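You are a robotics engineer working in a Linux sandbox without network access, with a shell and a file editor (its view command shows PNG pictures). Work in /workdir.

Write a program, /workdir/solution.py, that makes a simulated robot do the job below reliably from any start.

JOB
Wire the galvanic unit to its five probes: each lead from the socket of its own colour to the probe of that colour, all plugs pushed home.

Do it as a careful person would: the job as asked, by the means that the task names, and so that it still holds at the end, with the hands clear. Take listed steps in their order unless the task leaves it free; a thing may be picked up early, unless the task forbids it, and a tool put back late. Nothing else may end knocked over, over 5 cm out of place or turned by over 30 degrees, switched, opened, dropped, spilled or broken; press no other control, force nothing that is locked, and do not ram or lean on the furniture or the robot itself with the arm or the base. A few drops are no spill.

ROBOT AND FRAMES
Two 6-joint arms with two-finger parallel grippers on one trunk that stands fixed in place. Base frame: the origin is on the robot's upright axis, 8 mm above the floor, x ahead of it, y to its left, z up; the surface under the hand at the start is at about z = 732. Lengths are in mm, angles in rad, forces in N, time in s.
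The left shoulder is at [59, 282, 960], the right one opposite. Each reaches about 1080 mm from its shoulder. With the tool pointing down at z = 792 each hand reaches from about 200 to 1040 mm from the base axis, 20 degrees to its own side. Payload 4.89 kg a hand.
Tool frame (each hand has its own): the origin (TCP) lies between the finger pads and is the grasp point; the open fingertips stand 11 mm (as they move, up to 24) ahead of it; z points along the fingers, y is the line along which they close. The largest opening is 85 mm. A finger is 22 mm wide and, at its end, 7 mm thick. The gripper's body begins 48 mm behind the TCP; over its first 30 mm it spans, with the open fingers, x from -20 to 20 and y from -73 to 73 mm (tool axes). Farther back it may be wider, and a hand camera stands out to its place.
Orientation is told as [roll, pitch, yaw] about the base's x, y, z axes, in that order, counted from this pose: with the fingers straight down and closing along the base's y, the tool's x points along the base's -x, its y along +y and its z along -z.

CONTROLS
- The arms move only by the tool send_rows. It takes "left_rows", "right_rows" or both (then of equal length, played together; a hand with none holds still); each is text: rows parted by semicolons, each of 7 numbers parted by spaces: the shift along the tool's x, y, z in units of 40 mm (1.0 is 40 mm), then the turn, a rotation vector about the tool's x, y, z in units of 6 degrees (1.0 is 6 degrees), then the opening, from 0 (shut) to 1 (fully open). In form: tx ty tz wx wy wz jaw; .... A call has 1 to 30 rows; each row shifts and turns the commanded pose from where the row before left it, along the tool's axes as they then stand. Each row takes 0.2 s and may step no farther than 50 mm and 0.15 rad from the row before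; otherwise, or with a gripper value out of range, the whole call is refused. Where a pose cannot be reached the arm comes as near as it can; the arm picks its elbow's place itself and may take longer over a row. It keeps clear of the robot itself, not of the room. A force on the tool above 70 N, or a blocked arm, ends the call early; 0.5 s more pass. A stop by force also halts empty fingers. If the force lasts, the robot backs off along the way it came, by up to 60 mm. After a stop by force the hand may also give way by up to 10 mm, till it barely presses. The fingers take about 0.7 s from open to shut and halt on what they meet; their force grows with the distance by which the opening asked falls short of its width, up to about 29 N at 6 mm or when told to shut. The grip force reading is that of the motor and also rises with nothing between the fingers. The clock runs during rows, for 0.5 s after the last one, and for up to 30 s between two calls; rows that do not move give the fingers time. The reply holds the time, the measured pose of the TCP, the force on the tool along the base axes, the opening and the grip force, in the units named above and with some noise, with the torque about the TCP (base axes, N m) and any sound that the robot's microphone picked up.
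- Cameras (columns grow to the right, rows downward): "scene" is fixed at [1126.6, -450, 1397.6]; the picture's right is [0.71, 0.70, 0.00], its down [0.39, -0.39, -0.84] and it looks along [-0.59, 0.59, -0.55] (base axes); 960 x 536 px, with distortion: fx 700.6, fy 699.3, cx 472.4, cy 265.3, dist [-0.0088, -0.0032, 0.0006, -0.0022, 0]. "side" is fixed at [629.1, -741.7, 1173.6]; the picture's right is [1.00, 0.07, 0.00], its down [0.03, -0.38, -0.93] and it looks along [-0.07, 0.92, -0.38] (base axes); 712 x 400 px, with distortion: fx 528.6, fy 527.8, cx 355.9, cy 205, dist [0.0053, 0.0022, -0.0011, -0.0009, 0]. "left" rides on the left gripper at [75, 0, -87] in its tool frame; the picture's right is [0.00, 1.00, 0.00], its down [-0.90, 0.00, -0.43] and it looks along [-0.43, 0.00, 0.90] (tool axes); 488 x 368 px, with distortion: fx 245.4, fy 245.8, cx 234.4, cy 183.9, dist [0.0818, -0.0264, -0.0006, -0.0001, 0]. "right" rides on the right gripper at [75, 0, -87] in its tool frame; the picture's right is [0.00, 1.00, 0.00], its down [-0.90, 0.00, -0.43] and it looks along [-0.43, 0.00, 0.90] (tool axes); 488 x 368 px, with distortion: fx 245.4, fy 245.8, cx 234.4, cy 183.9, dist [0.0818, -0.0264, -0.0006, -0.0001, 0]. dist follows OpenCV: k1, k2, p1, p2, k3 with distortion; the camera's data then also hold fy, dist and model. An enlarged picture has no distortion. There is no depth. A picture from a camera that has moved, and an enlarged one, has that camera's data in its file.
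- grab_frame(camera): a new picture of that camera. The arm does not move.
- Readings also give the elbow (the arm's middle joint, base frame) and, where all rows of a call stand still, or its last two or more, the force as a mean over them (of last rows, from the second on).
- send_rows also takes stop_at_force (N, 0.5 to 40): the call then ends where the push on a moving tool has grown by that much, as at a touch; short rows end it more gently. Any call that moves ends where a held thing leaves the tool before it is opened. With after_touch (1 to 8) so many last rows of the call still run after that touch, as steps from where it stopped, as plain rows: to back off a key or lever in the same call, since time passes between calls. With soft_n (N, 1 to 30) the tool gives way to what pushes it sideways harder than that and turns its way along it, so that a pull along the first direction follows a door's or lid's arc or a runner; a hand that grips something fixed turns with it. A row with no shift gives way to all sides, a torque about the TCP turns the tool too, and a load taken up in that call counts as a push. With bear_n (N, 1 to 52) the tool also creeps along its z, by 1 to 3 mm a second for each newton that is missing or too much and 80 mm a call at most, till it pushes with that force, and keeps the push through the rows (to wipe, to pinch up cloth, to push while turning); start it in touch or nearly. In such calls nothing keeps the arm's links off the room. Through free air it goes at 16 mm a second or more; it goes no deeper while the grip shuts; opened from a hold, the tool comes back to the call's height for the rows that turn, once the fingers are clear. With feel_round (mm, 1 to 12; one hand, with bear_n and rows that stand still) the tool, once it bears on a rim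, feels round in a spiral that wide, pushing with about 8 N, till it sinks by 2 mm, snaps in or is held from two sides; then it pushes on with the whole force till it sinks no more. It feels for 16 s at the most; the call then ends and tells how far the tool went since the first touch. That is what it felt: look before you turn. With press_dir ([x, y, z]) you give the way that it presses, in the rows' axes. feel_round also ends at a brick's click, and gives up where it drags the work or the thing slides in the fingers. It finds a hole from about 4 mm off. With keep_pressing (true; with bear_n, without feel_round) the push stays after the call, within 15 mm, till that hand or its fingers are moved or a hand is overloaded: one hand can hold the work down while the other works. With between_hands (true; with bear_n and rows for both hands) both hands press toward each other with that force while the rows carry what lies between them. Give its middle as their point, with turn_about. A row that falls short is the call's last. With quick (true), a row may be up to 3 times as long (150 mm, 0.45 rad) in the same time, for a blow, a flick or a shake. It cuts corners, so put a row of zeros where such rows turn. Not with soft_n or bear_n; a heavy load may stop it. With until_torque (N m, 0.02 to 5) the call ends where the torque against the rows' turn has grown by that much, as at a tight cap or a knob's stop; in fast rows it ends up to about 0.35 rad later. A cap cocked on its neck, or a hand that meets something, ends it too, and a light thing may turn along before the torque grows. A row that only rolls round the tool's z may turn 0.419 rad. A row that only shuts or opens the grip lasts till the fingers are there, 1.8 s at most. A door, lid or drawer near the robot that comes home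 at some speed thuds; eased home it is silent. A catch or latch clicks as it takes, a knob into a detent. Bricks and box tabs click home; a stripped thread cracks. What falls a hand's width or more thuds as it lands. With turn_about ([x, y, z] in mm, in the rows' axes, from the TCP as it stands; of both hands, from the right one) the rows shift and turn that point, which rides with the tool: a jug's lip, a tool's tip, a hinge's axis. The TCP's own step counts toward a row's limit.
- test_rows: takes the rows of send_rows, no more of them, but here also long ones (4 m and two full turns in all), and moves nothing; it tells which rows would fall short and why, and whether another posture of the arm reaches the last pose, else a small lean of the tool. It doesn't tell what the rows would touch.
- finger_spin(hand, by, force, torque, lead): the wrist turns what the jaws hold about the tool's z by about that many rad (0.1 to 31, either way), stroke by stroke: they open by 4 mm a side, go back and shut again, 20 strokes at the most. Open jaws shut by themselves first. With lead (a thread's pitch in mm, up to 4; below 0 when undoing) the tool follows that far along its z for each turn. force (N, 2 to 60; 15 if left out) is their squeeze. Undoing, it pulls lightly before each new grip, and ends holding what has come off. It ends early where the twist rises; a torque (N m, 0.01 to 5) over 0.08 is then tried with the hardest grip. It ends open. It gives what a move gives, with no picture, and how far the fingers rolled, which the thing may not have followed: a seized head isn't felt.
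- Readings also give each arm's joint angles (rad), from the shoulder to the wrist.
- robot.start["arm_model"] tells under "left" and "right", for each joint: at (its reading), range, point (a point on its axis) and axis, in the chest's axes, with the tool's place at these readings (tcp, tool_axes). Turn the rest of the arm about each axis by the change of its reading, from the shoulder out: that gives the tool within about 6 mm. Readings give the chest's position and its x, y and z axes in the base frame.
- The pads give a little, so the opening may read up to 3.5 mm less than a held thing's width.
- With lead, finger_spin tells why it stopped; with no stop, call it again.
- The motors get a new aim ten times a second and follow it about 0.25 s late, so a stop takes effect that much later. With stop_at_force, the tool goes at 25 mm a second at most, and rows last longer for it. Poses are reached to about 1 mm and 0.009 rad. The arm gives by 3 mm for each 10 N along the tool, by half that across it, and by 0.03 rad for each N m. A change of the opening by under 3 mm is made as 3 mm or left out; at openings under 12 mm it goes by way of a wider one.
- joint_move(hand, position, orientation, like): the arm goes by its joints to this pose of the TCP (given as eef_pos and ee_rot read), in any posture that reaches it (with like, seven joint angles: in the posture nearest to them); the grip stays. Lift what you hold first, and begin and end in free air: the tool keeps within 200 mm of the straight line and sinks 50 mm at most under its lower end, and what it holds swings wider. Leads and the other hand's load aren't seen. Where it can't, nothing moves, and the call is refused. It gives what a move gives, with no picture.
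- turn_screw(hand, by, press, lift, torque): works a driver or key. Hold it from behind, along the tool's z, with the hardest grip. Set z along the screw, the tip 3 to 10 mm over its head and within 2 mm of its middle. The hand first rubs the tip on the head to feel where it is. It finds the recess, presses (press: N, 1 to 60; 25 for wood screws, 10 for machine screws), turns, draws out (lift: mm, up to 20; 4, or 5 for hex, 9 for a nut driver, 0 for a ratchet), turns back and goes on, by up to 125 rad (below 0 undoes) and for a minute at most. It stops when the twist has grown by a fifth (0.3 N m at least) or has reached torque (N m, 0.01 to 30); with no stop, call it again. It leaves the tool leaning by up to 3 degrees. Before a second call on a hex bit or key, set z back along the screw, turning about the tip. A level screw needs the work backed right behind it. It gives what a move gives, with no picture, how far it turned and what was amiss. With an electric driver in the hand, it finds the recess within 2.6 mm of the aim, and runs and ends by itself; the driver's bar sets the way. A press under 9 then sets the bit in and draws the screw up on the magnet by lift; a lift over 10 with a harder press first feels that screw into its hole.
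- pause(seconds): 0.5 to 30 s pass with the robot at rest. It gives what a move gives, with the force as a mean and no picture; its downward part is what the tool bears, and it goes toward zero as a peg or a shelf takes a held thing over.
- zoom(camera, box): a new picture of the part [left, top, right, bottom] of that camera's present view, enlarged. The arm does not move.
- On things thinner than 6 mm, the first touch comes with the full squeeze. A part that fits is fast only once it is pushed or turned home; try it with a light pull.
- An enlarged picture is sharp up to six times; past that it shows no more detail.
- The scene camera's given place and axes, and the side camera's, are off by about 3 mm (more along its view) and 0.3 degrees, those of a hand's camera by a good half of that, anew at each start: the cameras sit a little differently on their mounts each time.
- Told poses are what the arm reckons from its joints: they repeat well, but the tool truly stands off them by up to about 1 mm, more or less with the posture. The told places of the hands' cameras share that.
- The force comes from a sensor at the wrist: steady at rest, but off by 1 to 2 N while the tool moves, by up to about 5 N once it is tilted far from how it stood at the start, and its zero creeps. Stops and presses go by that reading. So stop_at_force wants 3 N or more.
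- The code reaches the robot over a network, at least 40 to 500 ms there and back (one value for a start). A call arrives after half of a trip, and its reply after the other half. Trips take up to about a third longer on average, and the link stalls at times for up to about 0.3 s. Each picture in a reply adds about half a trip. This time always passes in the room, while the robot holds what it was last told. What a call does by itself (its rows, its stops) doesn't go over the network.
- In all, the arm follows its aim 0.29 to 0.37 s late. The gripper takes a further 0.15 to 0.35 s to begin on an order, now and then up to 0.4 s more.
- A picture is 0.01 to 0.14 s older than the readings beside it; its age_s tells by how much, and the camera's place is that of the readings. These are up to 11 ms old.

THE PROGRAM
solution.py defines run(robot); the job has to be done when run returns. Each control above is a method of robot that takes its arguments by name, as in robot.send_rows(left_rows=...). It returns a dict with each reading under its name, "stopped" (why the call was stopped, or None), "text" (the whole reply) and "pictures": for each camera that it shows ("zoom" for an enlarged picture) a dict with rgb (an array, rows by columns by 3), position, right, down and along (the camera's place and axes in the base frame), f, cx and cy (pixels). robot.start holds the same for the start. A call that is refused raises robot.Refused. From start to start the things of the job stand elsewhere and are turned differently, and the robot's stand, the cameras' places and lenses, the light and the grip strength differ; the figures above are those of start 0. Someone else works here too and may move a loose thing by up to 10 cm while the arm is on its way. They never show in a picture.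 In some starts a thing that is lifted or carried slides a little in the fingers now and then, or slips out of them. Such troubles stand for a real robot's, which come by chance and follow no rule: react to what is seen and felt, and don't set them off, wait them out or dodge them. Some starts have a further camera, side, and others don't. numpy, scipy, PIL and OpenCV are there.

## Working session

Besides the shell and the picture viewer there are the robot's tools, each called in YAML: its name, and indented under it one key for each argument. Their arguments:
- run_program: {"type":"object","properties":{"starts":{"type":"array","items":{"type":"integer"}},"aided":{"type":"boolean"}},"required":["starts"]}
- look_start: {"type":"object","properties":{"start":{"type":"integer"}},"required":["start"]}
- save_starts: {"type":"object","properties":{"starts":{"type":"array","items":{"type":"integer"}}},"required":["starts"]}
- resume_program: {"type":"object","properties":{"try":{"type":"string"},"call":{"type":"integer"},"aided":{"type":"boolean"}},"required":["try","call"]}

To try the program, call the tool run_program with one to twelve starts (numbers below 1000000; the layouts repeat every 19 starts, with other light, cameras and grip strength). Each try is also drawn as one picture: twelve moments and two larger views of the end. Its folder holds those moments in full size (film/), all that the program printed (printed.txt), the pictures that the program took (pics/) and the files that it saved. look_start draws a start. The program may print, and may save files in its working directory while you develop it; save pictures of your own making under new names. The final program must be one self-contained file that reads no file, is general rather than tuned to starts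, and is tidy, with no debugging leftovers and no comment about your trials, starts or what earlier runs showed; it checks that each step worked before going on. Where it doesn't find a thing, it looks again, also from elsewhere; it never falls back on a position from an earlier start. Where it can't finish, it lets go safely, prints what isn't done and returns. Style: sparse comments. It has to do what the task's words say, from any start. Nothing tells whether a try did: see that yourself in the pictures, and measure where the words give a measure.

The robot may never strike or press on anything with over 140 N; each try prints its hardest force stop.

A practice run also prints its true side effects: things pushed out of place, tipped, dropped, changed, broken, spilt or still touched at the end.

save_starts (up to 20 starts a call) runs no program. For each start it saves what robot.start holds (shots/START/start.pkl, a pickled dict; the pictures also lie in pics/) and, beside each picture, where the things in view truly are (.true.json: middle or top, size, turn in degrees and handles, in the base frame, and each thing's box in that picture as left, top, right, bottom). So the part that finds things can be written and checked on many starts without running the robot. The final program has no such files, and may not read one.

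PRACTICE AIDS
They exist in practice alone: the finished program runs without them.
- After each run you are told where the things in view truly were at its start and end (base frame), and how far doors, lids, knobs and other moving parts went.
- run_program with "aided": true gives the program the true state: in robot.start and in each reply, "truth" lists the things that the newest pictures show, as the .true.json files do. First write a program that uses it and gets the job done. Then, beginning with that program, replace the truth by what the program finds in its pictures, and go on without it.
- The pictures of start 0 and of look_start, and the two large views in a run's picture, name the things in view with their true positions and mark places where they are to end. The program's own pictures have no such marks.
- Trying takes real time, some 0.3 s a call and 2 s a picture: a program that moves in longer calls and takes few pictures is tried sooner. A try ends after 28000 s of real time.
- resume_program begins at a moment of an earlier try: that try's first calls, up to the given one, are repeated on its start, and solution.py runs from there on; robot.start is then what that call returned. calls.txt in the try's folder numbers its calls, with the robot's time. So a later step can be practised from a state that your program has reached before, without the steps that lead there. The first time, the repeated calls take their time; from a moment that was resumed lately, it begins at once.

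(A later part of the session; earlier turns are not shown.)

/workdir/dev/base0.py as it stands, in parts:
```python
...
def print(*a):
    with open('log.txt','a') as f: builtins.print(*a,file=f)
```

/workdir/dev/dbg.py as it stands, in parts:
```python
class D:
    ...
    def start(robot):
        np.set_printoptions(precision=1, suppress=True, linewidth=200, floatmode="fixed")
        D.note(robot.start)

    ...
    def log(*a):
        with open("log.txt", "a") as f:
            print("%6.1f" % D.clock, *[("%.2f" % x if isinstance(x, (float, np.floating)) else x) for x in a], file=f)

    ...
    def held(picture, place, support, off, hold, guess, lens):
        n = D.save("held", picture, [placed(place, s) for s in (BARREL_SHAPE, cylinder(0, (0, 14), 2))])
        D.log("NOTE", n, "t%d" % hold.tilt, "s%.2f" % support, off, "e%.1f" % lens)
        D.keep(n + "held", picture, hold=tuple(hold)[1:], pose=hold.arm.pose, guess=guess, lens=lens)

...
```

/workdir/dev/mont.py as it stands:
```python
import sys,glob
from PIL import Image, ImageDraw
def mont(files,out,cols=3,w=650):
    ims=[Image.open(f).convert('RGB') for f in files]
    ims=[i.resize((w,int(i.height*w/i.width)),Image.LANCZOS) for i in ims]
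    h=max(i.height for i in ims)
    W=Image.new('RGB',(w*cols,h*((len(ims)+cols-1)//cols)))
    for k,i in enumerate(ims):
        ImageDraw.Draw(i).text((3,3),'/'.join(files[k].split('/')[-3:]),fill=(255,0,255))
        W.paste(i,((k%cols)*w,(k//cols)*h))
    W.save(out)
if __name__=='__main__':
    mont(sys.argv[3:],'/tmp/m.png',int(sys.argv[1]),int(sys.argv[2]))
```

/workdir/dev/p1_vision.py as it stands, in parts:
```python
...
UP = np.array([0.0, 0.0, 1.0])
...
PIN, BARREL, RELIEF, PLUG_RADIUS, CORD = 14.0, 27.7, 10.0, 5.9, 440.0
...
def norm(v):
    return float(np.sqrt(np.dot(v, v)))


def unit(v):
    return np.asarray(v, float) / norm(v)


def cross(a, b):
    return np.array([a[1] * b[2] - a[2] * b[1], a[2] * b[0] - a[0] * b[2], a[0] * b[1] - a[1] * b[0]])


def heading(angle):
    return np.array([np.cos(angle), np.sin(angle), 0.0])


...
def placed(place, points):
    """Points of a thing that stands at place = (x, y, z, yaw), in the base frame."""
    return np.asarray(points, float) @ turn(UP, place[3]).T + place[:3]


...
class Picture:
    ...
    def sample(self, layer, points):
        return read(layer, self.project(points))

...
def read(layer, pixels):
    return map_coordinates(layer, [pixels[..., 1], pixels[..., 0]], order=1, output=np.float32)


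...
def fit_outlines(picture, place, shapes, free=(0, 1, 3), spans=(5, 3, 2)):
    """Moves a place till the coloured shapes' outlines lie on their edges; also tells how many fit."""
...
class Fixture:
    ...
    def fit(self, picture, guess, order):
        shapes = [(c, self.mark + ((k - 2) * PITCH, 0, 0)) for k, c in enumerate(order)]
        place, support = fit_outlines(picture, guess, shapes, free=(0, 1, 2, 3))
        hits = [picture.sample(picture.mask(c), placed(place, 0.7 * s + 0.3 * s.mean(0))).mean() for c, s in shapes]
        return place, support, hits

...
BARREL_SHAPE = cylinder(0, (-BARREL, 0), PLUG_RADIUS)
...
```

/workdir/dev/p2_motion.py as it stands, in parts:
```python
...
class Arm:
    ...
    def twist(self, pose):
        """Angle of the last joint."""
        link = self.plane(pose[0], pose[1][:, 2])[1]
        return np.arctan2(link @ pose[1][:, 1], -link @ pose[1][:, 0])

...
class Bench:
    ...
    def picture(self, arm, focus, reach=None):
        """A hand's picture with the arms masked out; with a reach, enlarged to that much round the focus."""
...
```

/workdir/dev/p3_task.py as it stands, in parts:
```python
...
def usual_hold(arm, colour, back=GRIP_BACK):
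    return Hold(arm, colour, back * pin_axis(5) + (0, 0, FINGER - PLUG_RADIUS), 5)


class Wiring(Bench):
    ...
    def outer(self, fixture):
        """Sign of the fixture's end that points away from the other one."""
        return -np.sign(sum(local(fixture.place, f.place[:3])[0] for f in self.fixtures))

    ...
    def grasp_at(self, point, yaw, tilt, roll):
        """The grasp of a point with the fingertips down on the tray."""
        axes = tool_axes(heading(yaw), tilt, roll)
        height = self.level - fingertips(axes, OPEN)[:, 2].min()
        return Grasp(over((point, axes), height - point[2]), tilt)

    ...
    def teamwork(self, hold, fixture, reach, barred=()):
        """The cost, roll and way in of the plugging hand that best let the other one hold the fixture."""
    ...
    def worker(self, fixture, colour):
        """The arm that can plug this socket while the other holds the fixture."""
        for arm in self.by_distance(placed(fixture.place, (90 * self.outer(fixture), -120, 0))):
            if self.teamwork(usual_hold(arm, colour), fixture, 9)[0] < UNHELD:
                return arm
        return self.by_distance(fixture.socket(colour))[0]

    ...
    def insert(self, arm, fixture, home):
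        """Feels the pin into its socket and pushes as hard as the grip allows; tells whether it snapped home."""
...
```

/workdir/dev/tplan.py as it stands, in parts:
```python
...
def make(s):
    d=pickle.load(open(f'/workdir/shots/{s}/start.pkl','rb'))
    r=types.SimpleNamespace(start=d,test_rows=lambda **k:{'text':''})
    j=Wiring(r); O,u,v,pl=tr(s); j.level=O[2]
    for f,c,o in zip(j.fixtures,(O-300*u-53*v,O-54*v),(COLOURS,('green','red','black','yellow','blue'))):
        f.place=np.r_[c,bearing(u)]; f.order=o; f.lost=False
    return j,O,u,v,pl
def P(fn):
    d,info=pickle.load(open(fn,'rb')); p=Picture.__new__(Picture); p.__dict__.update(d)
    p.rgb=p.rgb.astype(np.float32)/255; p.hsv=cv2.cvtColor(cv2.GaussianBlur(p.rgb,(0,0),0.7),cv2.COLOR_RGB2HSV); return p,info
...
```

View /workdir/runs/016_start27/film.png

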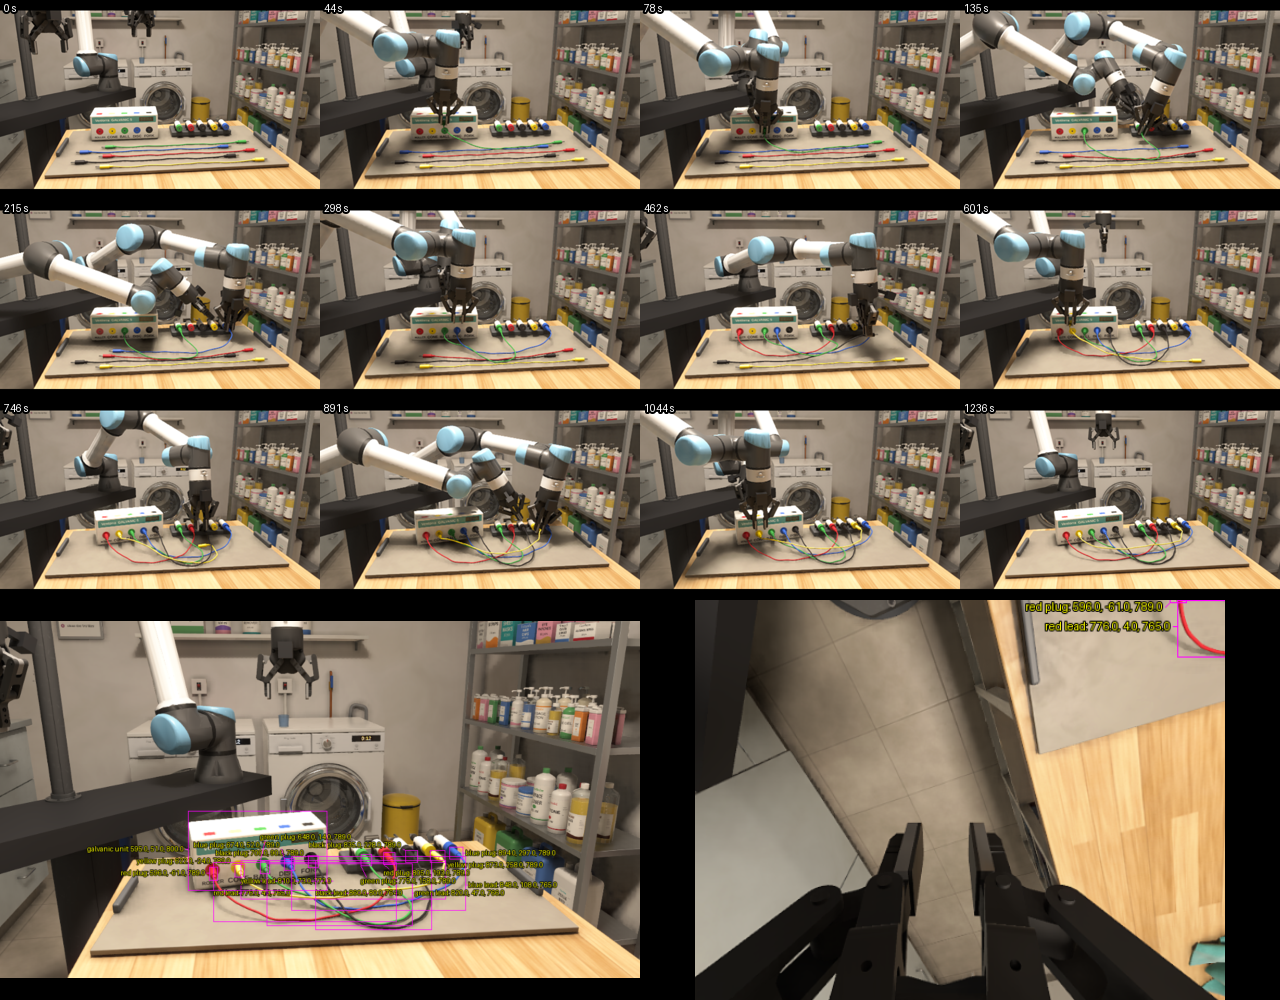

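```bash
cd /workdir; awk '$1>655 && $1<976' runs/016_start27/log.txt | cut -c1-170
```

```text
 656.0   . cmd 10.0 at [-0.1  8.9  0.1] F [-0.2 -5.5  0.0] w 6.20 P [-3.6  7.9 39.8] 
 657.6   . cmd 10.0 at [-0.8 10.0  0.1] F [ 0.3 -2.1  0.0] w 22.60 P [-3.6  7.6 39.7] 
 659.2   - r 4 [621.6 -56.2 858.5] err [-0.4 -0.3 -0.1] F [ 0.5  0.7 -1.5] w 22.60 
 661.4   - l 7 [487.1  10.5 930.2] err [  1.2  -1.6 -18.1] F [ 0.3 -0.7 -0.3] w 0.00 
 661.4 ===== yellow probe left
 666.0   - r 17 [ 446.4 -316.5 1079.1] err [-0.6  0.2 -0.2] F [ 0.2  0.5 -0.3] w 22.60 
 671.8   - l 24 [923.0 144.4 935.4] err [0.2 0.8 2.0] F [ 0.8 -0.6 -0.6] w 85.00 
 671.8 d060 fix probe [829.9 219.3 753.5] 42.77 sup 1.72 2.23 moved [ 0.5 -1.8  4.4] eye [  67.3 -117.6  288.6]
 671.8 d061 overview [1013.8  123.4  755.0] 36.45 s 1.50
 671.8 crowding 0 at [  70.2 -197.2    5.9] 353.63
 674.9   - l 5 [887.8  57.3 935.4] err [-0.4  0.1  1.0] F [ 1.5  0.6 -0.2] w 85.00 
 674.9 d062 fix probe [828.7 220.8 749.8] 43.01 sup 2.82 4.13 moved [0.6 0.1 0.7] eye [ -19.4 -159.4  291.1]
 677.9   - l 6 [949.3  75.8 834.0] err [0.6 0.4 1.1] F [ 2.9  0.4 -1.5] w 23.00 
 677.9 d063 hover [1012.3  124.5  755.0] 37.36 s 1.50
 677.9 NOTE fetch left back 14 tilt 40 by [ 7.5 54.8  0.0] 60.00
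 680.4   - l 4 [975.9  96.6 793.0] err [0.2 0.2 0.6] F [ 3.0 -0.7 -0.7] w 23.00 
 684.3   - l 27 [988.5 106.3 758.0] err [-0.1  0.2 16.1] F [ 3.7  0.7 -1.1] w 23.00 STOP
 684.3 touch left 749.21 level 749.12
 685.3   - l 1 [988.5 106.3 774.8] err [-0.0  0.2 -0.7] F [ 3.6  0.4 -1.4] w 23.00 
 686.9   - l 1 [988.5 106.3 774.8] err [-0.1  0.1 -0.6] F [ 3.3  0.5 -1.3] w 12.10 
 688.6   - l 5 [941.9  70.7 844.8] err [-0.2 -0.1 -0.7] F [ 3.6  0.1 -1.5] w 12.10 
 695.7   - l 30 [920.1 139.7 837.3] err [0.1 0.5 0.0] F [ 1.9 -1.5 -1.2] w 11.70 
 699.5   - l 15 [910.4 171.0 834.0] err [-2.0 -1.9 -1.1] F [-6.4 -7.3 -3.2] w 12.10 
 701.1   - l 4 [939.8 158.7 796.0] err [-1.2 -2.1  0.3] F [-5.5 -5.3 -2.7] w 12.10 
 704.1   - l 11 [956.8 151.6 775.5] err [-3.8 -1.7  1.7] F [-3.3 -4.7 -1.6] w 12.10 STOP
 706.4   - l 1 [953.0 149.9 777.2] err [-0.8 -0.8  1.0] F [ 0.2 -2.1 -0.5] w 22.20 
 708.0   - l 4 [906.1 169.4 837.2] err [2.5 2.5 0.7] F [ 1.9 -1.5 -1.6] w 22.20 
 708.0 ===== yellow probe left
 715.3   - l 30 [924.6 137.3 912.0] err [1.3 0.1 0.4] F [ 2.1 -0.2 -0.4] w 84.60 
 718.3   - l 11 [929.6 126.4 935.4] err [ 1.6  0.4 -0.3] F [ 0.6 -0.3 -0.8] w 84.60 
 718.3 d064 fix probe [828.8 220.6 750.7] 42.89 sup 1.81 2.52 moved [ 0.6 -0.2  1.6] eye [  61.1 -137.8  288.4]
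 718.3 d065 overview [949.3 161.4 755.0] 173.30 s 1.48
 718.3 crowding 72 at [  48.7 -125.5    5.9] 130.48
 721.1   - l 3 [887.8  57.3 935.4] err [1.0 0.1 0.4] F [ 0.7 -0.1 -0.4] w 85.00 
 721.1 d066 fix probe [828.6 220.5 750.3] 43.00 sup 2.91 4.05 moved [ 0.3 -0.1  1.2] eye [ -17.6 -159.8  289.3]
 726.7   - l 19 [949.3 161.4 834.6] err [ 0.6 -0.1 -0.4] F [ 0.2 -0.8 -0.2] w 22.60 
 726.7 d067 hover [953.0 161.2 755.0] 171.61 s 1.50
 726.7 NOTE fetch left back 14 tilt -10 by [-86.3  50.9   0.0] 30.00
 728.8   - l 2 [960.1 160.1 793.6] err [-0.2  0.2  0.4] F [ 0.1 -0.5  0.8] w 22.60 
 732.3   - l 25 [963.4 159.7 758.6] err [-0.1 -0.3 15.4] F [ 0.2 -0.3  0.2] w 22.60 STOP
 732.3 touch left 748.53 level 749.12
 733.3   - l 1 [963.4 159.7 774.7] err [-0.0 -0.3 -0.7] F [ 0.3 -0.2 -0.1] w 22.60 
 734.7   - l 1 [963.4 159.7 774.7] err [-0.1 -0.1  0.4] F [ 0.6 -0.2 -0.3] w 11.70 
 736.3   - l 4 [951.2 161.5 844.7] err [-0.3  0.3 -0.2] F [ 0.6  0.5 -0.7] w 11.70 
 738.7   - l 7 [857.2 144.9 834.6] err [ 0.1 -0.1 -0.4] F [ 0.7 -0.1 -0.3] w 11.70 
 739.9   - l 2 [862.5 140.8 796.6] err [-0.4  0.0 -0.1] F [-0.3 -0.8  0.0] w 11.70 
 742.4   - l 9 [865.5 138.4 776.1] err [ 0.3  0.2 -0.1] F [ 0.1 -0.1  0.5] w 11.70 
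 743.8   - l 1 [865.5 138.4 776.1] err [ 0.3  0.2 -0.1] F [-0.0  0.1  0.4] w 23.80 
 745.6   - l 4 [857.2 144.9 836.1] err [-0.3  0.6  0.5] F [ 0.7 -0.9  0.3] w 23.80 
 745.6 ===== yellow probe left
 750.0   - l 16 [838.3 113.1 935.4] err [-0.1 -0.2 -0.4] F [ 0.5  0.0 -0.1] w 85.00 
 750.0 d068 fix probe [828.5 220.6 750.4] 42.96 sup 2.92 3.60 moved [0.4 0.1 1.3] eye [-16.5 -85.5 288.8]
 750.0 d069 overview [857.6 132.2 755.0] 195.62 s 1.46
 750.0 crowding 8 at [-38.4 -84.6   5.9] 152.80
 756.5   - l 22 [885.5 139.9 834.0] err [ 0.1  0.2 -0.1] F [-0.5 -0.1 -0.5] w 22.60 
 756.5 d070 hover [858.0 132.7 755.0] 195.84 s 1.44 [903.5 141.3 755.0] 6.46 s 1.14
 758.1   - l 2 [882.3 139.6 793.0] err [-0.4 -0.1  0.3] F [-0.4  0.2  0.6] w 22.60 
 759.8   - l 25 [880.7 139.2 758.0] err [ 0.2  0.4 24.1] F [-1.7  0.8  1.2] w 23.00 STOP
 759.8 touch left 757.22 level 749.12
 760.8   - l 1 [880.7 139.2 782.8] err [-0.0 -0.2 -0.0] F [-1.5  0.5  0.8] w 22.60 
 760.8 TROUBLE the yellow plug does not lie free on the tray
 762.7   - l 4 [885.8 140.6 842.8] err [-0.2 -0.0  0.3] F [-1.3  0.1 -0.2] w 22.60 
 762.7 ===== yellow probe left
 768.3   - l 22 [923.0 144.4 935.4] err [ 0.5  0.2 -0.9] F [ 0.3 -0.5 -0.9] w 85.00 
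 768.3 d072 fix probe [829.7 219.4 752.9] 42.82 sup 1.61 2.32 moved [ 0.4 -1.7  3.8] eye [  68.1 -118.4  285.7]
 768.3 d073 overview [857.8 126.2 755.0] 205.14 s 1.40 [835.9  -9.2 755.0] 195.77 s 1.08
 768.3 crowding 28 at [-42.4 -89.1   5.9] 162.32
 771.4   - l 5 [887.8  57.3 935.4] err [-0.1 -0.1  0.5] F [ 0.3 -0.2 -0.6] w 85.00 
 771.4 d074 fix probe [828.9 220.6 750.7] 42.98 sup 2.96 4.00 moved [ 0.7 -0.2  1.6] eye [ -18.5 -158.9  289.2]
 777.7   - l 23 [870.4 132.1 833.2] err [ 0.5 -0.1 -0.2] F [-0.4 -0.6 -0.3] w 23.80 
 777.7 d075 hover [859.6 127.4 755.0] 205.46 s 1.50
 777.7 NOTE fetch left back 14 tilt 0 by [-94.8  -0.6   0.0] 0.00
 779.7   - l 2 [872.2 133.4 792.2] err [0.4 0.2 0.4] F [-0.8  0.1 -0.1] w 23.80 
 783.0   - l 25 [872.2 133.4 757.2] err [ 0.6 -0.0 15.5] F [-0.7 -0.2  0.6] w 23.80 STOP
 783.0 touch left 748.60 level 749.12
 784.0   - l 1 [872.2 133.4 773.4] err [ 0.6 -0.0 -0.7] F [-0.3 -0.2  0.1] w 23.80 
 785.6   - l 1 [872.2 133.4 773.4] err [ 0.8 -0.1  0.3] F [-0.3 -0.3 -0.1] w 11.70 
 787.2   - l 4 [872.2 133.4 843.4] err [0.7 0.1 0.6] F [-0.6 -0.4 -0.5] w 11.70 
 789.4   - l 6 [803.1  68.6 833.2] err [-0.1  0.5 -0.1] F [-0.5  0.4 -0.6] w 11.70 
 790.6   - l 2 [803.1  68.6 795.2] err [ 0.2  0.3 -0.5] F [-0.8 -0.1 -0.1] w 11.70 
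 793.2   - l 9 [803.1  68.6 774.7] err [ 0.1  0.2 -1.0] F [-0.5 -0.2 -0.3] w 11.70 
 794.4   - l 1 [803.1  68.6 774.7] err [ 0.1  0.2 -1.0] F [-0.5 -0.3 -0.3] w 23.00 
 796.0   - l 4 [803.1  68.6 834.7] err [-0.3  0.2 -0.5] F [-0.2  0.6 -0.6] w 23.80 
 796.0 ===== yellow probe left
 801.8   - l 23 [775.8  43.3 935.4] err [-0.2  0.6 -0.3] F [ 1.0 -0.5 -1.1] w 85.00 
 801.8 d076 fix probe [829.0 220.0 752.2] 43.18 sup 2.02 2.35 moved [ 0.3 -0.7  3.1] eye [-109.9  -91.7  287.3]
 801.8 d077 overview [795.3  58.9 755.0] 211.27 s 1.46
 801.8 crowding 0 at [-134.0  -96.0    5.9] 168.44
 808.7   - l 24 [820.0  73.9 834.0] err [-0.5  0.8 -0.7] F [-0.9 -0.4  0.0] w 23.00 
 808.7 d078 hover [795.0  59.1 755.0] 212.50 s 1.50
 810.3   - l 2 [816.3  72.7 793.0] err [-0.4 -0.0  0.2] F [-0.5 -0.7 -0.5] w 23.00 
 813.5   - l 25 [814.9  71.8 758.0] err [ 0.1  0.3 15.4] F [-1.4  0.2  0.5] w 23.00 STOP
 813.5 touch left 748.52 level 749.12
 814.4   - l 1 [814.9  71.8 774.1] err [0.3 0.3 0.3] F [-1.1  0.5  0.6] w 23.00 
 816.0   - l 1 [814.9  71.8 774.1] err [0.3 0.2 0.3] F [-1.0  0.8  0.6] w 11.70 
 817.6   - l 4 [820.1  75.1 844.1] err [-0.7  0.9  0.4] F [-0.4 -0.2 -0.2] w 11.70 
 821.5   - l 13 [894.4 221.6 852.7] err [-0.0 -0.2  0.3] F [-1.4 -0.2 -0.1] w 11.70 
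 821.5 d079 fix probe [828.7 220.6 750.6] 42.93 sup 4.31 4.51 moved [ 0.5 -0.1  1.7] eye [ 64.6  22.8 194.6]
 829.2   - r 30 [784.0 245.4 852.4] err [0.3 0.1 0.5] F [ 0.9 -0.8 -0.7] w 0.00 
 830.4   - r 2 [788.7 253.2 849.3] err [ 1.0 -0.3  0.3] F [ 0.4 -0.3 -0.8] w 0.00 
 831.4   - r 1 [788.7 253.2 834.3] err [ 1.2 -0.3  0.8] F [ 0.6 -1.1 -0.7] w 0.00 
 834.1   - r 11 [788.7 253.2 814.3] err [ 1.1 -0.8  8.7] F [ 0.4 -0.6  0.5] w 0.00 STOP
 834.1 press right [-6.9 51.0 75.4] z [ 0.5 -0.0 -0.9] met -1.29
 836.9   - r 10 [788.7 253.2 823.0] err [ 0.6 -1.2 -0.3] F [-8.3 -8.3 34.9] w 0.00 
 836.9 d080 fix probe [828.9 220.8 750.9] 42.93 sup 4.32 4.54 moved [ 0.6 -0.2  2.0] eye [ 63.1  23.3 196.2]
 836.9 NOTE d081 t5 s0.31 [-0.1 -0.3 -3.4] e2.0
 836.9 NOTE roll 10
 841.1   - l 7 [894.9 222.3 807.7] err [ 0.5 -0.4 -0.1] F [-1.1  0.1  0.3] w 11.70 
 842.9   . cmd -3.0 at [ 0.1 -3.5 -0.8] F [-0.3  0.1 -0.1] w 11.70 P [-15.6  -0.1  47.9] 
 845.2   . cmd 2.4 at [-0.0  0.7 -0.2] F [ 0.1 -3.1  0.0] w 11.70 P [-15.5  -0.2  47.8] 
 847.0   . cmd 4.0 at [-0.1  0.9  0.1] F [ 0.9 -9.4  0.0] w 11.70 P [-15.6  -0.1  47.8] 
 847.0 MISS
 848.4   . cmd -6.0 at [ 0.3 -6.6 -0.7] F [ 0.2  0.4 -0.8] w 11.70 P [-15.6   0.2  48.0] 
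 850.2   . cmd -3.0 at [ 0.1 -3.5  1.1] F [-0.5 -0.3 -0.8] w 11.70 P [-15.3  -0.3  47.9] 
 852.6   . cmd 2.4 at [0.8 0.7 2.0] F [ 0.7 -4.5  0.5] w 11.70 P [-15.4  -0.3  47.7] 
 854.4   . cmd 4.0 at [0.8 0.8 2.2] F [ 1.1 -7.3  0.4] w 11.70 P [-15.3  -0.2  47.7] 
 856.2   . cmd 5.6 at [0.7 1.0 2.4] F [  0.8 -11.8  -0.6] w 11.70 P [-15.3   0.1  47.8] 
 856.2 MISS
 857.6   . cmd -6.0 at [ 0.2 -6.2  0.9] F [-0.6  0.4 -0.2] w 11.70 P [-15.2  -0.2  47.8] 
 859.4   . cmd -3.0 at [ 1.2 -3.2 -3.1] F [-0.8 -0.2 -0.6] w 11.70 P [-15.3  -0.7  47.8] 
 861.7   . cmd 2.1 at [-0.0  0.7 -2.3] F [ 0.3 -1.8 -0.8] w 11.70 P [-15.1  -0.3  47.6] 
 863.5   . cmd 3.7 at [-0.0  0.8 -2.1] F [-0.0 -6.6 -1.6] w 11.70 P [-15.1  -0.1  47.7] 
 865.3   . cmd 5.3 at [-0.1  1.0 -1.8] F [  1.0 -12.2  -0.6] w 11.70 P [-15.1   0.1  47.7] 
 865.3 MISS
 866.7   . cmd -6.0 at [ 0.9 -6.2 -2.9] F [-0.6  1.1 -0.6] w 11.70 P [-14.7   0.2  47.7] 
 868.5   . cmd -3.0 at [ 2.8 -3.6 -0.0] F [-0.5 -0.1 -0.2] w 11.70 P [-15.3  -0.4  47.6] 
 870.9   . cmd 2.5 at [1.9 0.8 0.8] F [ 0.3 -2.7 -0.8] w 11.70 P [-14.9  -0.2  47.5] 
 872.7   . cmd 4.1 at [1.8 0.9 0.9] F [ 0.9 -7.0  0.3] w 11.70 P [-14.8  -0.0  47.5] 
 874.5   . cmd 5.7 at [1.7 1.1 1.2] F [  0.8 -12.4  -0.8] w 11.70 P [-14.9   0.1  47.5] 
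 874.5 MISS
 876.0   . cmd -6.0 at [ 2.1 -6.4 -0.8] F [ 0.2  0.2 -0.1] w 11.70 P [-14.7   0.1  47.2] 
 877.8   . cmd -3.0 at [-1.1 -4.2 -0.1] F [-0.0  0.1  0.3] w 11.70 P [-14.5  -0.2  47.5] 
 880.4   . cmd 2.9 at [-1.3  0.9  0.3] F [-0.1 -3.3 -0.6] w 11.70 P [-14.7  -0.1  47.4] 
 882.2   . cmd 4.5 at [-1.3  1.1  0.6] F [ 0.8 -9.2 -1.8] w 11.70 P [-14.7   0.2  47.6] 
 882.2 MISS
 883.6   . cmd -6.0 at [-0.9 -6.1 -1.1] F [-0.4  0.3 -0.3] w 11.70 P [-14.0   0.1  47.6] 
 885.4   . cmd -3.0 at [ 2.3 -3.3 -2.9] F [-0.3 -0.1 -0.1] w 11.70 P [-14.7  -0.2  47.2] 
 887.8   . cmd 2.2 at [ 2.2  0.7 -0.5] F [ 0.1 -2.9 -1.4] w 11.70 P [-14.5  -0.2  47.4] 
 889.5   . cmd 3.8 at [ 2.1  0.8 -0.4] F [ 0.4 -7.0 -0.6] w 11.70 P [-14.3  -0.0  47.4] 
 891.3   . cmd 5.4 at [ 2.1  0.9 -0.1] F [  0.7 -12.2  -1.2] w 11.70 P [-14.3   0.2  47.5] 
 891.3 MISS
 892.7   . cmd -6.0 at [ 2.9 -5.7 -2.4] F [ 0.0  0.6 -0.6] w 11.70 P [-13.9  -0.0  47.1] 
 894.5   . cmd -3.0 at [-0.6 -3.7 -2.3] F [-0.6 -0.2 -0.9] w 11.70 P [-14.2   0.1  47.2] 
 896.9   . cmd 2.6 at [-1.7  0.8 -1.5] F [-0.1 -2.9 -1.2] w 11.70 P [-14.2   0.0  47.4] 
 898.7   . cmd 4.2 at [-1.7  1.0 -1.3] F [ 0.2 -6.4 -1.8] w 11.70 P [-14.3   0.1  47.4] 
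 900.5   . cmd 5.8 at [-1.7  1.1 -1.1] F [  0.4 -12.0  -1.6] w 11.70 P [-14.3   0.2  47.5] 
 900.5 MISS
 902.0   . cmd -6.0 at [-0.3 -6.1 -2.5] F [-0.8  0.5 -0.0] w 11.70 P [-12.5  -0.4  47.1] 
 903.8   . cmd -3.0 at [ 1.5 -3.1  2.8] F [-0.5 -0.5 -0.4] w 11.70 P [-12.3  -0.6  46.9] 
 906.2   . cmd 2.1 at [0.4 2.0 4.2] F [ 0.1 -0.7 -0.5] w 11.70 P [-12.1  -0.4  47.0] 
 908.0   . cmd 3.7 at [0.7 3.2 4.7] F [ 0.6 -2.5  0.8] w 11.70 P [-12.0  -0.5  46.9] 
 909.8   . cmd 5.3 at [0.6 3.8 4.9] F [ 2.0 -2.9  0.8] w 11.70 P [-12.1  -0.4  46.9] 
 911.6   . cmd 7.5 at [0.5 4.2 5.1] F [ 3.5 -9.4  0.9] w 11.70 P [-12.0  -0.1  47.0] 
 913.4   . cmd 9.7 at [0.6 4.3 5.2] F [  1.8 -14.8   0.3] w 11.70 P [-11.9   0.0  47.0] 
 915.2   . cmd 11.9 at [0.6 4.5 5.5] F [  2.0 -20.4   0.4] w 11.70 P [-11.9   0.2  47.1] 
 917.3   . cmd 6.5 at [0.9 4.5 4.9] F [-1.2 -6.0  0.2] w 11.70 P [-11.7  -0.2  46.8] 
 919.1   . cmd 6.5 at [0.7 4.8 5.5] F [-0.3 -0.5 -0.8] w 23.00 P [-11.8  -0.4  46.8] 
 920.9   . cmd -11.5 at [  0.6 -11.5  -1.5] F [ 0.3 -0.5  0.3] w 23.80 P [-11.8  -0.5  46.9] 
 920.9 NOTE BEHIND
 922.3   . cmd 5.0 at [ 0.6  3.8 -0.8] F [-0.0 -2.5 -0.2] w 7.40 P [-11.7  -0.4  46.9] 
 924.1   . cmd 7.2 at [ 0.5  3.9 -0.6] F [ 0.0 -9.4 -0.2] w 7.40 P [-11.6  -0.0  46.9] 
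 925.9   . cmd 9.4 at [ 0.4  4.0 -0.3] F [  1.2 -16.0  -0.4] w 7.40 P [-11.7   0.1  47.1] 
 927.7   . cmd 11.6 at [ 0.0  4.2 -0.0] F [  1.2 -21.2  -0.4] w 7.40 P [-11.7   0.4  47.2] 
 929.5   . cmd 13.8 at [-0.5  4.5  0.6] F [  1.5 -27.1   0.0] w 7.40 P [-11.7   0.5  47.1] 
 931.2   . cmd 16.0 at [-0.5  4.8  0.8] F [  1.7 -36.1  -0.2] w 7.40 P [-12.0   0.6  47.3] 
 933.0   . cmd 18.2 at [0.5 9.3 0.7] F [  3.5 -30.1  -0.4] w 7.40 P [-10.7   5.7  47.1] 
 934.8   . cmd 20.3 at [0.5 9.3 0.7] F [  2.7 -34.2  -0.4] w 7.40 P [-10.6   5.9  47.1] 
 936.6   . cmd 22.5 at [ 2.8 14.1  0.5] F [  2.7 -37.4  -0.4] w 7.40 P [-10.1   7.5  47.0] 
 938.4   . cmd 24.7 at [ 2.6 14.2  0.6] F [  5.9 -35.0  -0.7] w 7.40 P [-9.0 10.7 46.9] 
 940.2   . cmd 25.6 at [ 2.6 14.2  0.6] F [  3.7 -37.1  -0.7] w 7.40 P [-8.9 10.8 46.9] 
 942.0   . cmd 27.8 at [ 2.6 14.4  0.6] F [  2.0 -41.9  -0.7] w 7.40 P [-8.9 11.0 47.0] 
 943.8   . cmd 30.0 at [ 3.5 15.6  0.7] F [  3.7 -43.7  -0.1] w 7.40 P [-9.2 11.4 47.5] 
 945.5   . cmd 32.1 at [ 4.9 18.3  0.5] F [  5.4 -44.0  -0.4] w 7.40 P [-10.4  12.3  46.9] 
 947.3   . cmd 33.0 at [ 5.0 18.4  0.5] F [  3.0 -45.4  -0.3] w 7.40 P [-10.4  12.5  47.1] 
 949.1   . cmd 35.2 at [ 7.0 22.3  0.4] F [  6.1 -41.3  -0.6] w 7.40 P [-8.8 15.0 47.2] 
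 950.9   . cmd 36.1 at [ 7.0 22.3  0.4] F [  2.4 -42.1  -0.5] w 7.40 P [-8.6 15.3 47.2] 
 952.7   . cmd 38.3 at [ 7.7 24.1  0.6] F [  3.1 -43.5  -0.4] w 7.40 P [-8.9 15.9 46.9] 
 955.1   . cmd 27.0 at [ 8.0 23.6 -0.3] F [  0.3 -12.6  -0.5] w 7.40 P [-8.7 14.4 46.2] 
 956.7   . cmd 24.8 at [ 8.2 23.5 -1.1] F [-0.1 -7.3  0.3] w 7.40 P [-8.7 14.1 46.1] 
 958.3   . cmd 24.2 at [ 8.3 23.4 -1.5] F [-0.8 -3.9 -0.3] w 7.40 P [-8.6 13.9 46.1] 
 959.6   . cmd 24.2 at [ 9.4 24.7 -2.0] F [-0.6 -0.7 -0.5] w 22.60 P [-8.5 13.8 46.1] 
 961.4   - l 4 [909.1 231.8 857.1] err [-1.2  1.3 -1.2] F [-1.5 -0.6  0.5] w 22.60 
 963.6   - r 7 [789.3 252.0 877.7] err [  1.4   2.1 -33.0] F [ 0.7  0.0 -1.8] w 0.00 
 970.2   - r 28 [651.4 -32.6 935.2] err [ 0.0 -0.6 -0.2] F [ 1.2  0.2 -0.2] w 85.00 
 970.2 d082 fix unit [637.1  19.9 748.6] 55.79 sup 4.72 4.45 moved [ 25.4 -15.8  -0.3] eye [-25.5   7.1 290.1]
 970.2 d083 SEAT red s0.83 c1.00 [-2.6 -0.1  0.0]
 970.2 d084 SEAT yellow s0.83 c1.00 [-2.5  0.0  0.0]
 970.2 d085 SEAT green s0.79 c1.00 [-2.6 -0.1  0.0]
 970.2 d086 SEAT blue s0.81 c1.00 [-2.6  0.1  0.0]
 970.2 d087 SEAT black s0.80 c1.00 [-2.5  0.2  0.0]
 975.7   - l 7 [854.3 164.4 935.2] err [ 0.9 -0.4  1.4] F [-0.2  0.0 -1.0] w 84.60 
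 975.7 d088 fix probe [825.3 236.3 750.7] 49.56 sup 4.08 4.36 moved [ 8.3 13.6  1.8] eye [ -6.0 -29.7 290.0]
 975.7 d089 SEAT red s0.91 c1.00 [-0.3  0.1  0.0]
 975.7 d090 SEAT yellow s0.49 c1.00 [ 0.3 -0.5  0.0]
 975.7 d091 SEAT green s0.94 c1.00 [ 0.3 -0.3  0.0]
 975.7 d092 SEAT blue s0.92 c1.00 [0.1 0.1 0.0]
 975.7 d093 SEAT black s0.95 c1.00 [-0.3  0.1  0.0]
 975.7 ===== red unit right again
```

```bash
cd /workdir; python3 dev/mont.py 3 520 runs/016_start27/d078_hover.jpg runs/016_start27/d081_held.jpg runs/016_start27/d059_held.jpg runs/015_start59/d076_held.jpg runs/015_start59/d083_held.jpg $(ls runs/016_start100/*_held.jpg | sed -n '2p;4p;7p;10p'); cat dev/tplan.py
```

```text
import sys,pickle,time,types
sys.path.insert(0,'/workdir'); sys.path.insert(0,'/workdir/dev')
from tv import tr
from solution import *
np.set_printoptions(precision=1,suppress=True)
def make(s):
    d=pickle.load(open(f'/workdir/shots/{s}/start.pkl','rb'))
    r=types.SimpleNamespace(start=d,test_rows=lambda **k:{'text':''})
    j=Wiring(r); O,u,v,pl=tr(s); j.level=O[2]
    for f,c,o in zip(j.fixtures,(O-300*u-53*v,O-54*v),(COLOURS,('green','red','black','yellow','blue'))):
        f.place=np.r_[c,bearing(u)]; f.order=o; f.lost=False
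    return j,O,u,v,pl
def P(fn):
    d,info=pickle.load(open(fn,'rb')); p=Picture.__new__(Picture); p.__dict__.update(d)
    p.rgb=p.rgb.astype(np.float32)/255; p.hsv=cv2.cvtColor(cv2.GaussianBlur(p.rgb,(0,0),0.7),cv2.COLOR_RGB2HSV); return p,info
if __name__=='__main__':
  D.log=lambda *a:None
  for s in map(int,sys.argv[1:]):
    j,O,u,v,pl=make(s); line='%2d '%s; t0=time.time(); tm=0
    for c in ('green','blue','red','black','yellow'):
        for f in j.fixtures:
            t1=time.time()
            a=j.worker(f,c); h=usual_hold(a,c); cost,roll,way=j.teamwork(h,f,3); b=j.other(a)
            tm=max(tm,time.time()-t1)
            a.aim=a.pose=way[0]; a.width=a.opening=12
            if gap(np.vstack([a.spheres(p,60) for p in way]),b.spheres(b.pose,b.width))<70:
                sw=np.vstack([a.spheres(p,60) for p in way]); b.aim=b.pose=max(b_ for b_ in [sorted(j.rest_poses(b),key=lambda p:-min(gap(sw,b.spheres(p,20)),90))[0]])
            k=None
            for n,(cc,p) in enumerate(itertools.islice(j.presses(h,f,way),14)):
                if j.route(b,shifted(p,25*UP),0,45): k=n; b.aim=b.pose=shifted(p,30*UP); b.width=0; break
            line+=' %s%s:%s%d,%s'%(c[:3],f.name[0],a.side[0].upper(),roll,'NONE' if k is None else '%d,l%.0f,x%.0f'%(k,np.degrees(np.arccos(-p[1][2,2])),round((local(f.place,p[0]+p[1][:,2]*24)[0]-f.offset(c))/46)))
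            f.filled.add(c)
    print(line,'max%.1f'%tm,flush=True)
```

View /tmp/m.png

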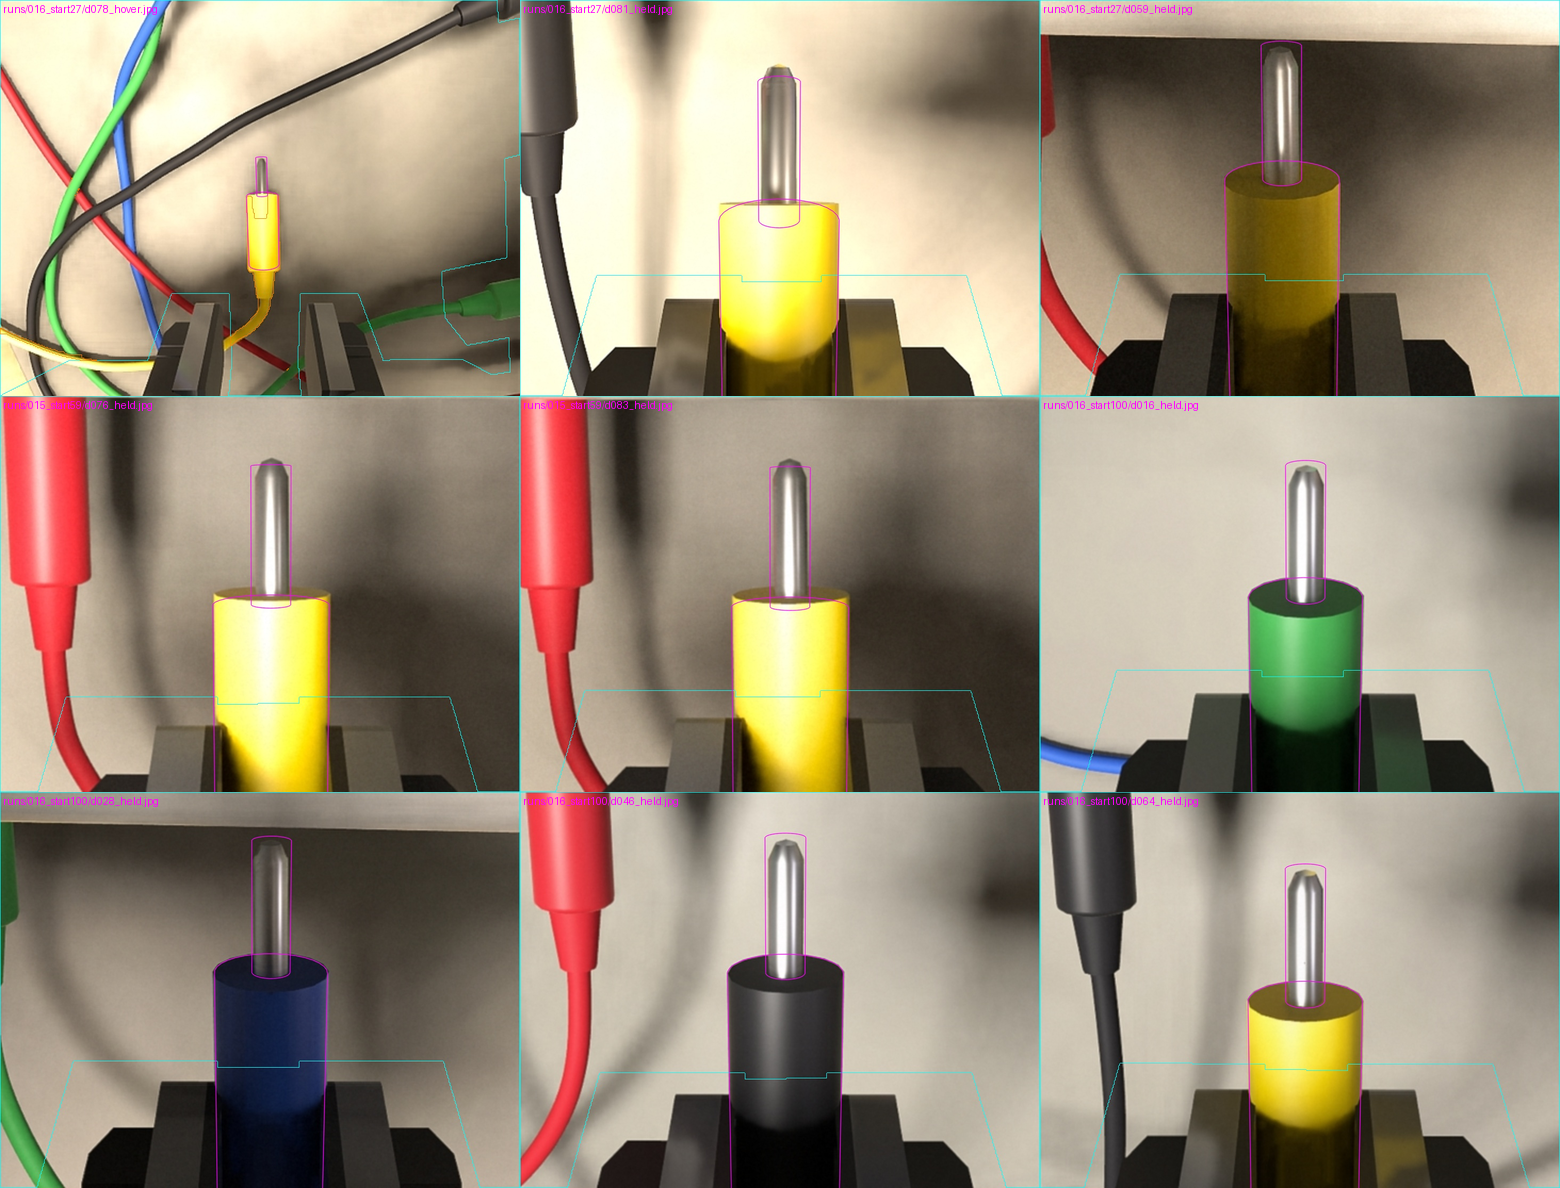

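```bash
cd /workdir; cat > dev/trim.py <<'E'
import glob,sys
from tplan import *
def rim_pitch(picture, place, free=None):
    edges = np.linalg.norm(gaussian_filter1d(cv2.GaussianBlur(np.log(picture.rgb + 0.1), (0, 0), 1.0), 1.0, axis=0, order=1), axis=2)
    edges = np.sqrt(edges)
    ahead = heading(place[3]); side=cross(UP,ahead)
    eye = unit(picture.eye - place[:3]); side = unit(cross(eye, ahead)); up = cross(ahead, side)
    view = np.arcsin(eye @ ahead)
    a = np.radians(np.r_[np.arange(-70, 71, 8), np.arange(108, 153, 5.5), -np.arange(108, 153, 5.5)])
    alongs = np.arange(-3, 3, 0.08)
    res=[]
    for pitch in view - np.radians(np.arange(0, 45)):
        rim = place[:3] + PLUG_RADIUS * (np.outer(np.sin(a), side) + np.outer(np.cos(a), up * np.cos(pitch) + ahead * np.sin(pitch)))
        s = picture.sample(edges, rim + alongs[:, None, None] * ahead).mean(1)
        res.append((s.max(), np.degrees(pitch), alongs[s.argmax()]))
    b=max(res); second=max(r for r in res if abs(r[1]-b[1])>6)
    return b[1],b[2],b[0],second[0]/b[0],np.degrees(view)
if __name__=='__main__':
  for d in sorted(glob.glob('runs/009*')+glob.glob('runs/01[0456]*')):
    row=d[5:]
    for fn in sorted(glob.glob(d+'/*held.pkl')):
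        p,i=P(fn); colour,front,tilt=i['hold']; guess=i['guess']; pin=heading(guess[3])
        fits = [fit_outlines(p, guess + np.r_[pin * s, 0], [(colour, BARREL_SHAPE)], (0, 1, 2), (4, 2, 1)) for s in (0, -4, 4)]
        place, support = max(fits, key=lambda fit: fit[1])
        r=rim_pitch(p,place)
        row+=' %s%.0f'%(colour[0],r[0])+('(%s t%d a%.1f q%.2f)'%(fn[-12:-8],tilt,r[1],r[3]) if abs(r[0])>3.5 or r[3]>0.9 else '')
    print(row,flush=True)
E
python3 dev/trim.py
```

```text
009_start3 g-2 g-0 b-0 b-0 r-0 r-1 b-0 b-1 y-0 y-0
009_start5 g-1 g-0 b-0 b-0 r-1 r-1 b0 b-1 y-0 y-0
010_start20 g0 g-0 b-0 b0 r-0 r-1 b-1 b-1 y-0 y-0
010_start21 g-0 g-0 b-0 b0 r0 r-1 b-0 b-0 y1 y-1
010_start27 g-0 g-0 b-1 b-0 r0 r-3 b-0 b-0 y20(d076 t5 a2.0 q0.55) y-0 y5(d121 t5 a0.4 q0.59)
010_start28 g-0 g-0 b0 b-0 r-0 r0 b0 b0 y-0 y8(d067 t5 a0.6 q0.67)
010_start31 g0 g-0 b1 b-0 r0 r0 b1 b0 y-0 y0
010_start34 g-0 g0 b-0 b-1 r0 r-0 b-1 b-1 y-1 y11(d067 t5 a2.7 q0.78)
014_start27 g1 g-0 b-0 b-1 b-0 b-0 b-0 b19(d056 t5 a2.3 q0.58) r0 r7(d070 t5 a0.6 q0.73) r21(d077 t5 a1.7 q0.87) r20(d084 t5 a2.2 q0.59) r20(d091 t5 a2.3 q0.61)
014_start40 g0 b0 b0 b0 b0 b0 b0 r1 r-1 b-1 b-0 b1 b1
014_start52 g-0 g-0 g-1 g-1 g-1 g0 b-1 b0 b-0 b2 b1 b-0
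014_start72 g-5(d011 t5 a2.9 q0.89) g0 g-0 g-0 g0 b-0 b1 r-0 r-1 r-0 r-0 r0 r-0 b1 b0 b0 y0 y1
014_start85 g-1 g-0 g0 b0 b0 b0 b-0 r0 r4(d062 t5 a0.4 q0.64) r6(d069 t5 a0.5 q0.67) r8(d076 t5 a0.6 q0.67) r9(d083 t5 a0.8 q0.69) r-0 r-0
015_start46 g-0 g-1 b-0 b-0 r-0 r-0 b-1 b-1 y-1 y4(d076 t10 a0.3 q0.77)
015_start59 g-1 g-0 b-0 b-0 r-0 r-0 b-0 b-0 y9(d076 t15 a0.6 q0.91) y9(d083 t15 a0.5 q0.97) y-8(d102 t5 a-0.6 q0.61)
016_start100 g-0 g-0 b-0 b-0 r-0 r-0 b1 b-0 y-1 y0
016_start27 g-0 g0 b-0 b-2 r-2 r-3 b-0 b-0 y-0 y19(d081 t5 a1.7 q0.52)
016_start71 g0 g0 b-0 b1 r0 r0 b-0 b-2 y0 y-0
016_start91 g-0 g-0 b-0 b-1 r0 r-0 b0 b0 y0 y0
```

```bash
cd /workdir; python3 - <<'E'
s=open('dev/trim.py').read()
s=s.replace("    edges = np.sqrt(edges)\n","    edges = np.tanh(edges / 0.03) * (edges / (cv2.dilate(edges, np.ones((7, 1))) + 1e-6)) ** 3\n").replace("np.arange(-3, 3, 0.08)","np.arange(-3, 5, 0.08)")
open('dev/trim.py','w').write(s)
E
python3 dev/trim.py; cat > /tmp/tw.py <<'E'
import sys; sys.path.insert(0,'/workdir/dev')
from tplan import *
for s in (46,0,4,12,59,71,91):
    j,O,u,v,pl=make(s); row='%d '%s
    if s==46: print([q['range'] for q in j.robot.start['arm_model']['left']['joints']] if 'joints' in j.robot.start['arm_model']['left'] else j.robot.start['arm_model']['left'])
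    for f in j.fixtures:
        a=j.worker(f,'yellow'); h=usual_hold(a,'yellow'); c,r,way=j.teamwork(h,f,3)
        g=j.grasp_at(placed(f.place,(70*j.outer(f),-150,6)),f.place[3]+(0 if j.outer(f)>0 else np.pi),5,0)
        row+=' %s %s grasp %.2f home %.2f'%(f.name,a.side,a.twist(g.pose),a.twist(way[2]))
    print(row)
E
python3 /tmp/tw.py
```

```text
009_start3 g-2 g-0 b-0 b-0 r-0 r-1 b-0 b-1 y-0 y-0
009_start5 g-1 g-0 b-0 b-0 r-1 r-1 b0 b-1 y-0 y-0
010_start20 g0 g-0 b-0 b0 r-0 r-1 b-1 b-1 y-0 y-0
010_start21 g-0 g-0 b-0 b0 r0 r-1 b-0 b-0 y1 y-1
010_start27 g-0 g-0 b-1 b-0 r0 r-3 b-0 b-0 y20(d076 t5 a2.0 q0.48) y-0 y5(d121 t5 a0.4 q0.41)
010_start28 g-0 g-0 b0 b-0 r-0 r0 b0 b0 y-0 y8(d067 t5 a0.6 q0.41)
010_start31 g0 g-0 b-0 b-0 r0 r0 b1 b0 y-0 y0
010_start34 g-0 g0 b-0 b-1 r0 r-0 b-1 b-1 y-1 y11(d067 t5 a2.7 q0.51)
014_start27 g1 g-0 b-0 b-1 b-0 b-0 b-0 b20(d056 t5 a2.4 q0.53) r0 r7(d070 t5 a0.6 q0.48) r10(d077 t5 a0.9 q0.70) r20(d084 t5 a2.2 q0.51) r20(d091 t5 a2.3 q0.58)
014_start40 g0 b0 b0 b0 b0 b0 b0 r1 r-1 b-1 b-0 b1 b1
014_start52 g-0 g-0 g-1 g-1 g-1 g-1 b-1 b0 b-0 b2 b1 b-0
014_start72 g-0 g0 g-0 g-0 g0 b-0 b1 r-0 r-1 r-0 r-0 r0 r-0 b1 b0 b0 y0 y1
014_start85 g0 g-0 g0 b0 b0 b0 b-0 r0 r4(d062 t5 a0.4 q0.40) r6(d069 t5 a0.5 q0.44) r8(d076 t5 a0.6 q0.41) r9(d083 t5 a0.8 q0.41) r-0 r-0
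015_start46 g-0 g-1 b-0 b-0 r-0 r-0 b-1 b-1 y-2 y4(d076 t10 a0.3 q0.40)
015_start59 g-1 g-0 b-0 b-0 r-0 r-0 b-0 b1 y2 y1 y-8(d102 t5 a-0.6 q0.48)
016_start100 g-0 g-0 b-0 b-0 r-0 r-0 b1 b-0 y-1 y0
016_start27 g-0 g0 b-1 b-2 r-2 r-3 b-0 b-0 y-0 y19(d081 t5 a1.7 q0.44)
016_start71 g0 g0 b-0 b1 r0 r0 b-0 b-2 y0 y-0
016_start91 g-0 g-0 b-0 b-1 r0 r-0 b0 b0 y0 y0
{'at': [0.01326, 0.12113, 0.0, 1.5399, 1.65946, 1.57062, 0.01257], 'range': [[-2.96706, 2.96706], [-1.65806, 1.95477], [0.0, 0.0], [0.03491, 2.86234], [-1.15192, 4.76475], [-2.96706, 2.96706], [-3.05433, 3.05433]], 'point': [[60.0, 420.0, 0.0], [58.2, 282.0, 0.0], [58.2, 282.0, 0.0], [111.3, 412.3, 421.9], [501.7, 407.1, 386.5], [500.0, 280.1, 386.5], [599.8, 278.8, 286.4]], 'axis': [[0.0, 0.0, -1.0], [0.0133, 0.9999, 0.0], [0.0, 0.0, 0.0], [0.0133, 0.9999, 0.0], [-0.0133, -0.9999, 0.0], [0.9999, -0.0133, -0.0016], [0.0016, 0.0001, 1.0]], 'slides': [False, False, False, False, False, False, False], 'tcp': [599.6, 278.8, 144.3], 'tool_axes': [[-1.0, 0.0007, 0.0016], [0.0007, 1.0, -0.0001], [-0.0016, -0.0001, -1.0]]}
46  unit right grasp -0.50 home 1.23 probe left grasp 2.24 home 0.79
0  unit right grasp -0.50 home 1.25 probe left grasp 2.20 home 0.80
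4  unit right grasp -0.44 home 1.30 probe left grasp 2.25 home 0.85
12  unit right grasp -0.76 home 0.96 probe left grasp 2.06 home 0.54
59  unit right grasp -2.16 home -0.68 probe left grasp 0.61 home -1.11
71  unit left grasp -1.56 home 0.07 probe left grasp 2.22 home 0.76
91  unit right grasp -2.07 home -0.63 probe left grasp 0.71 home -0.99
```

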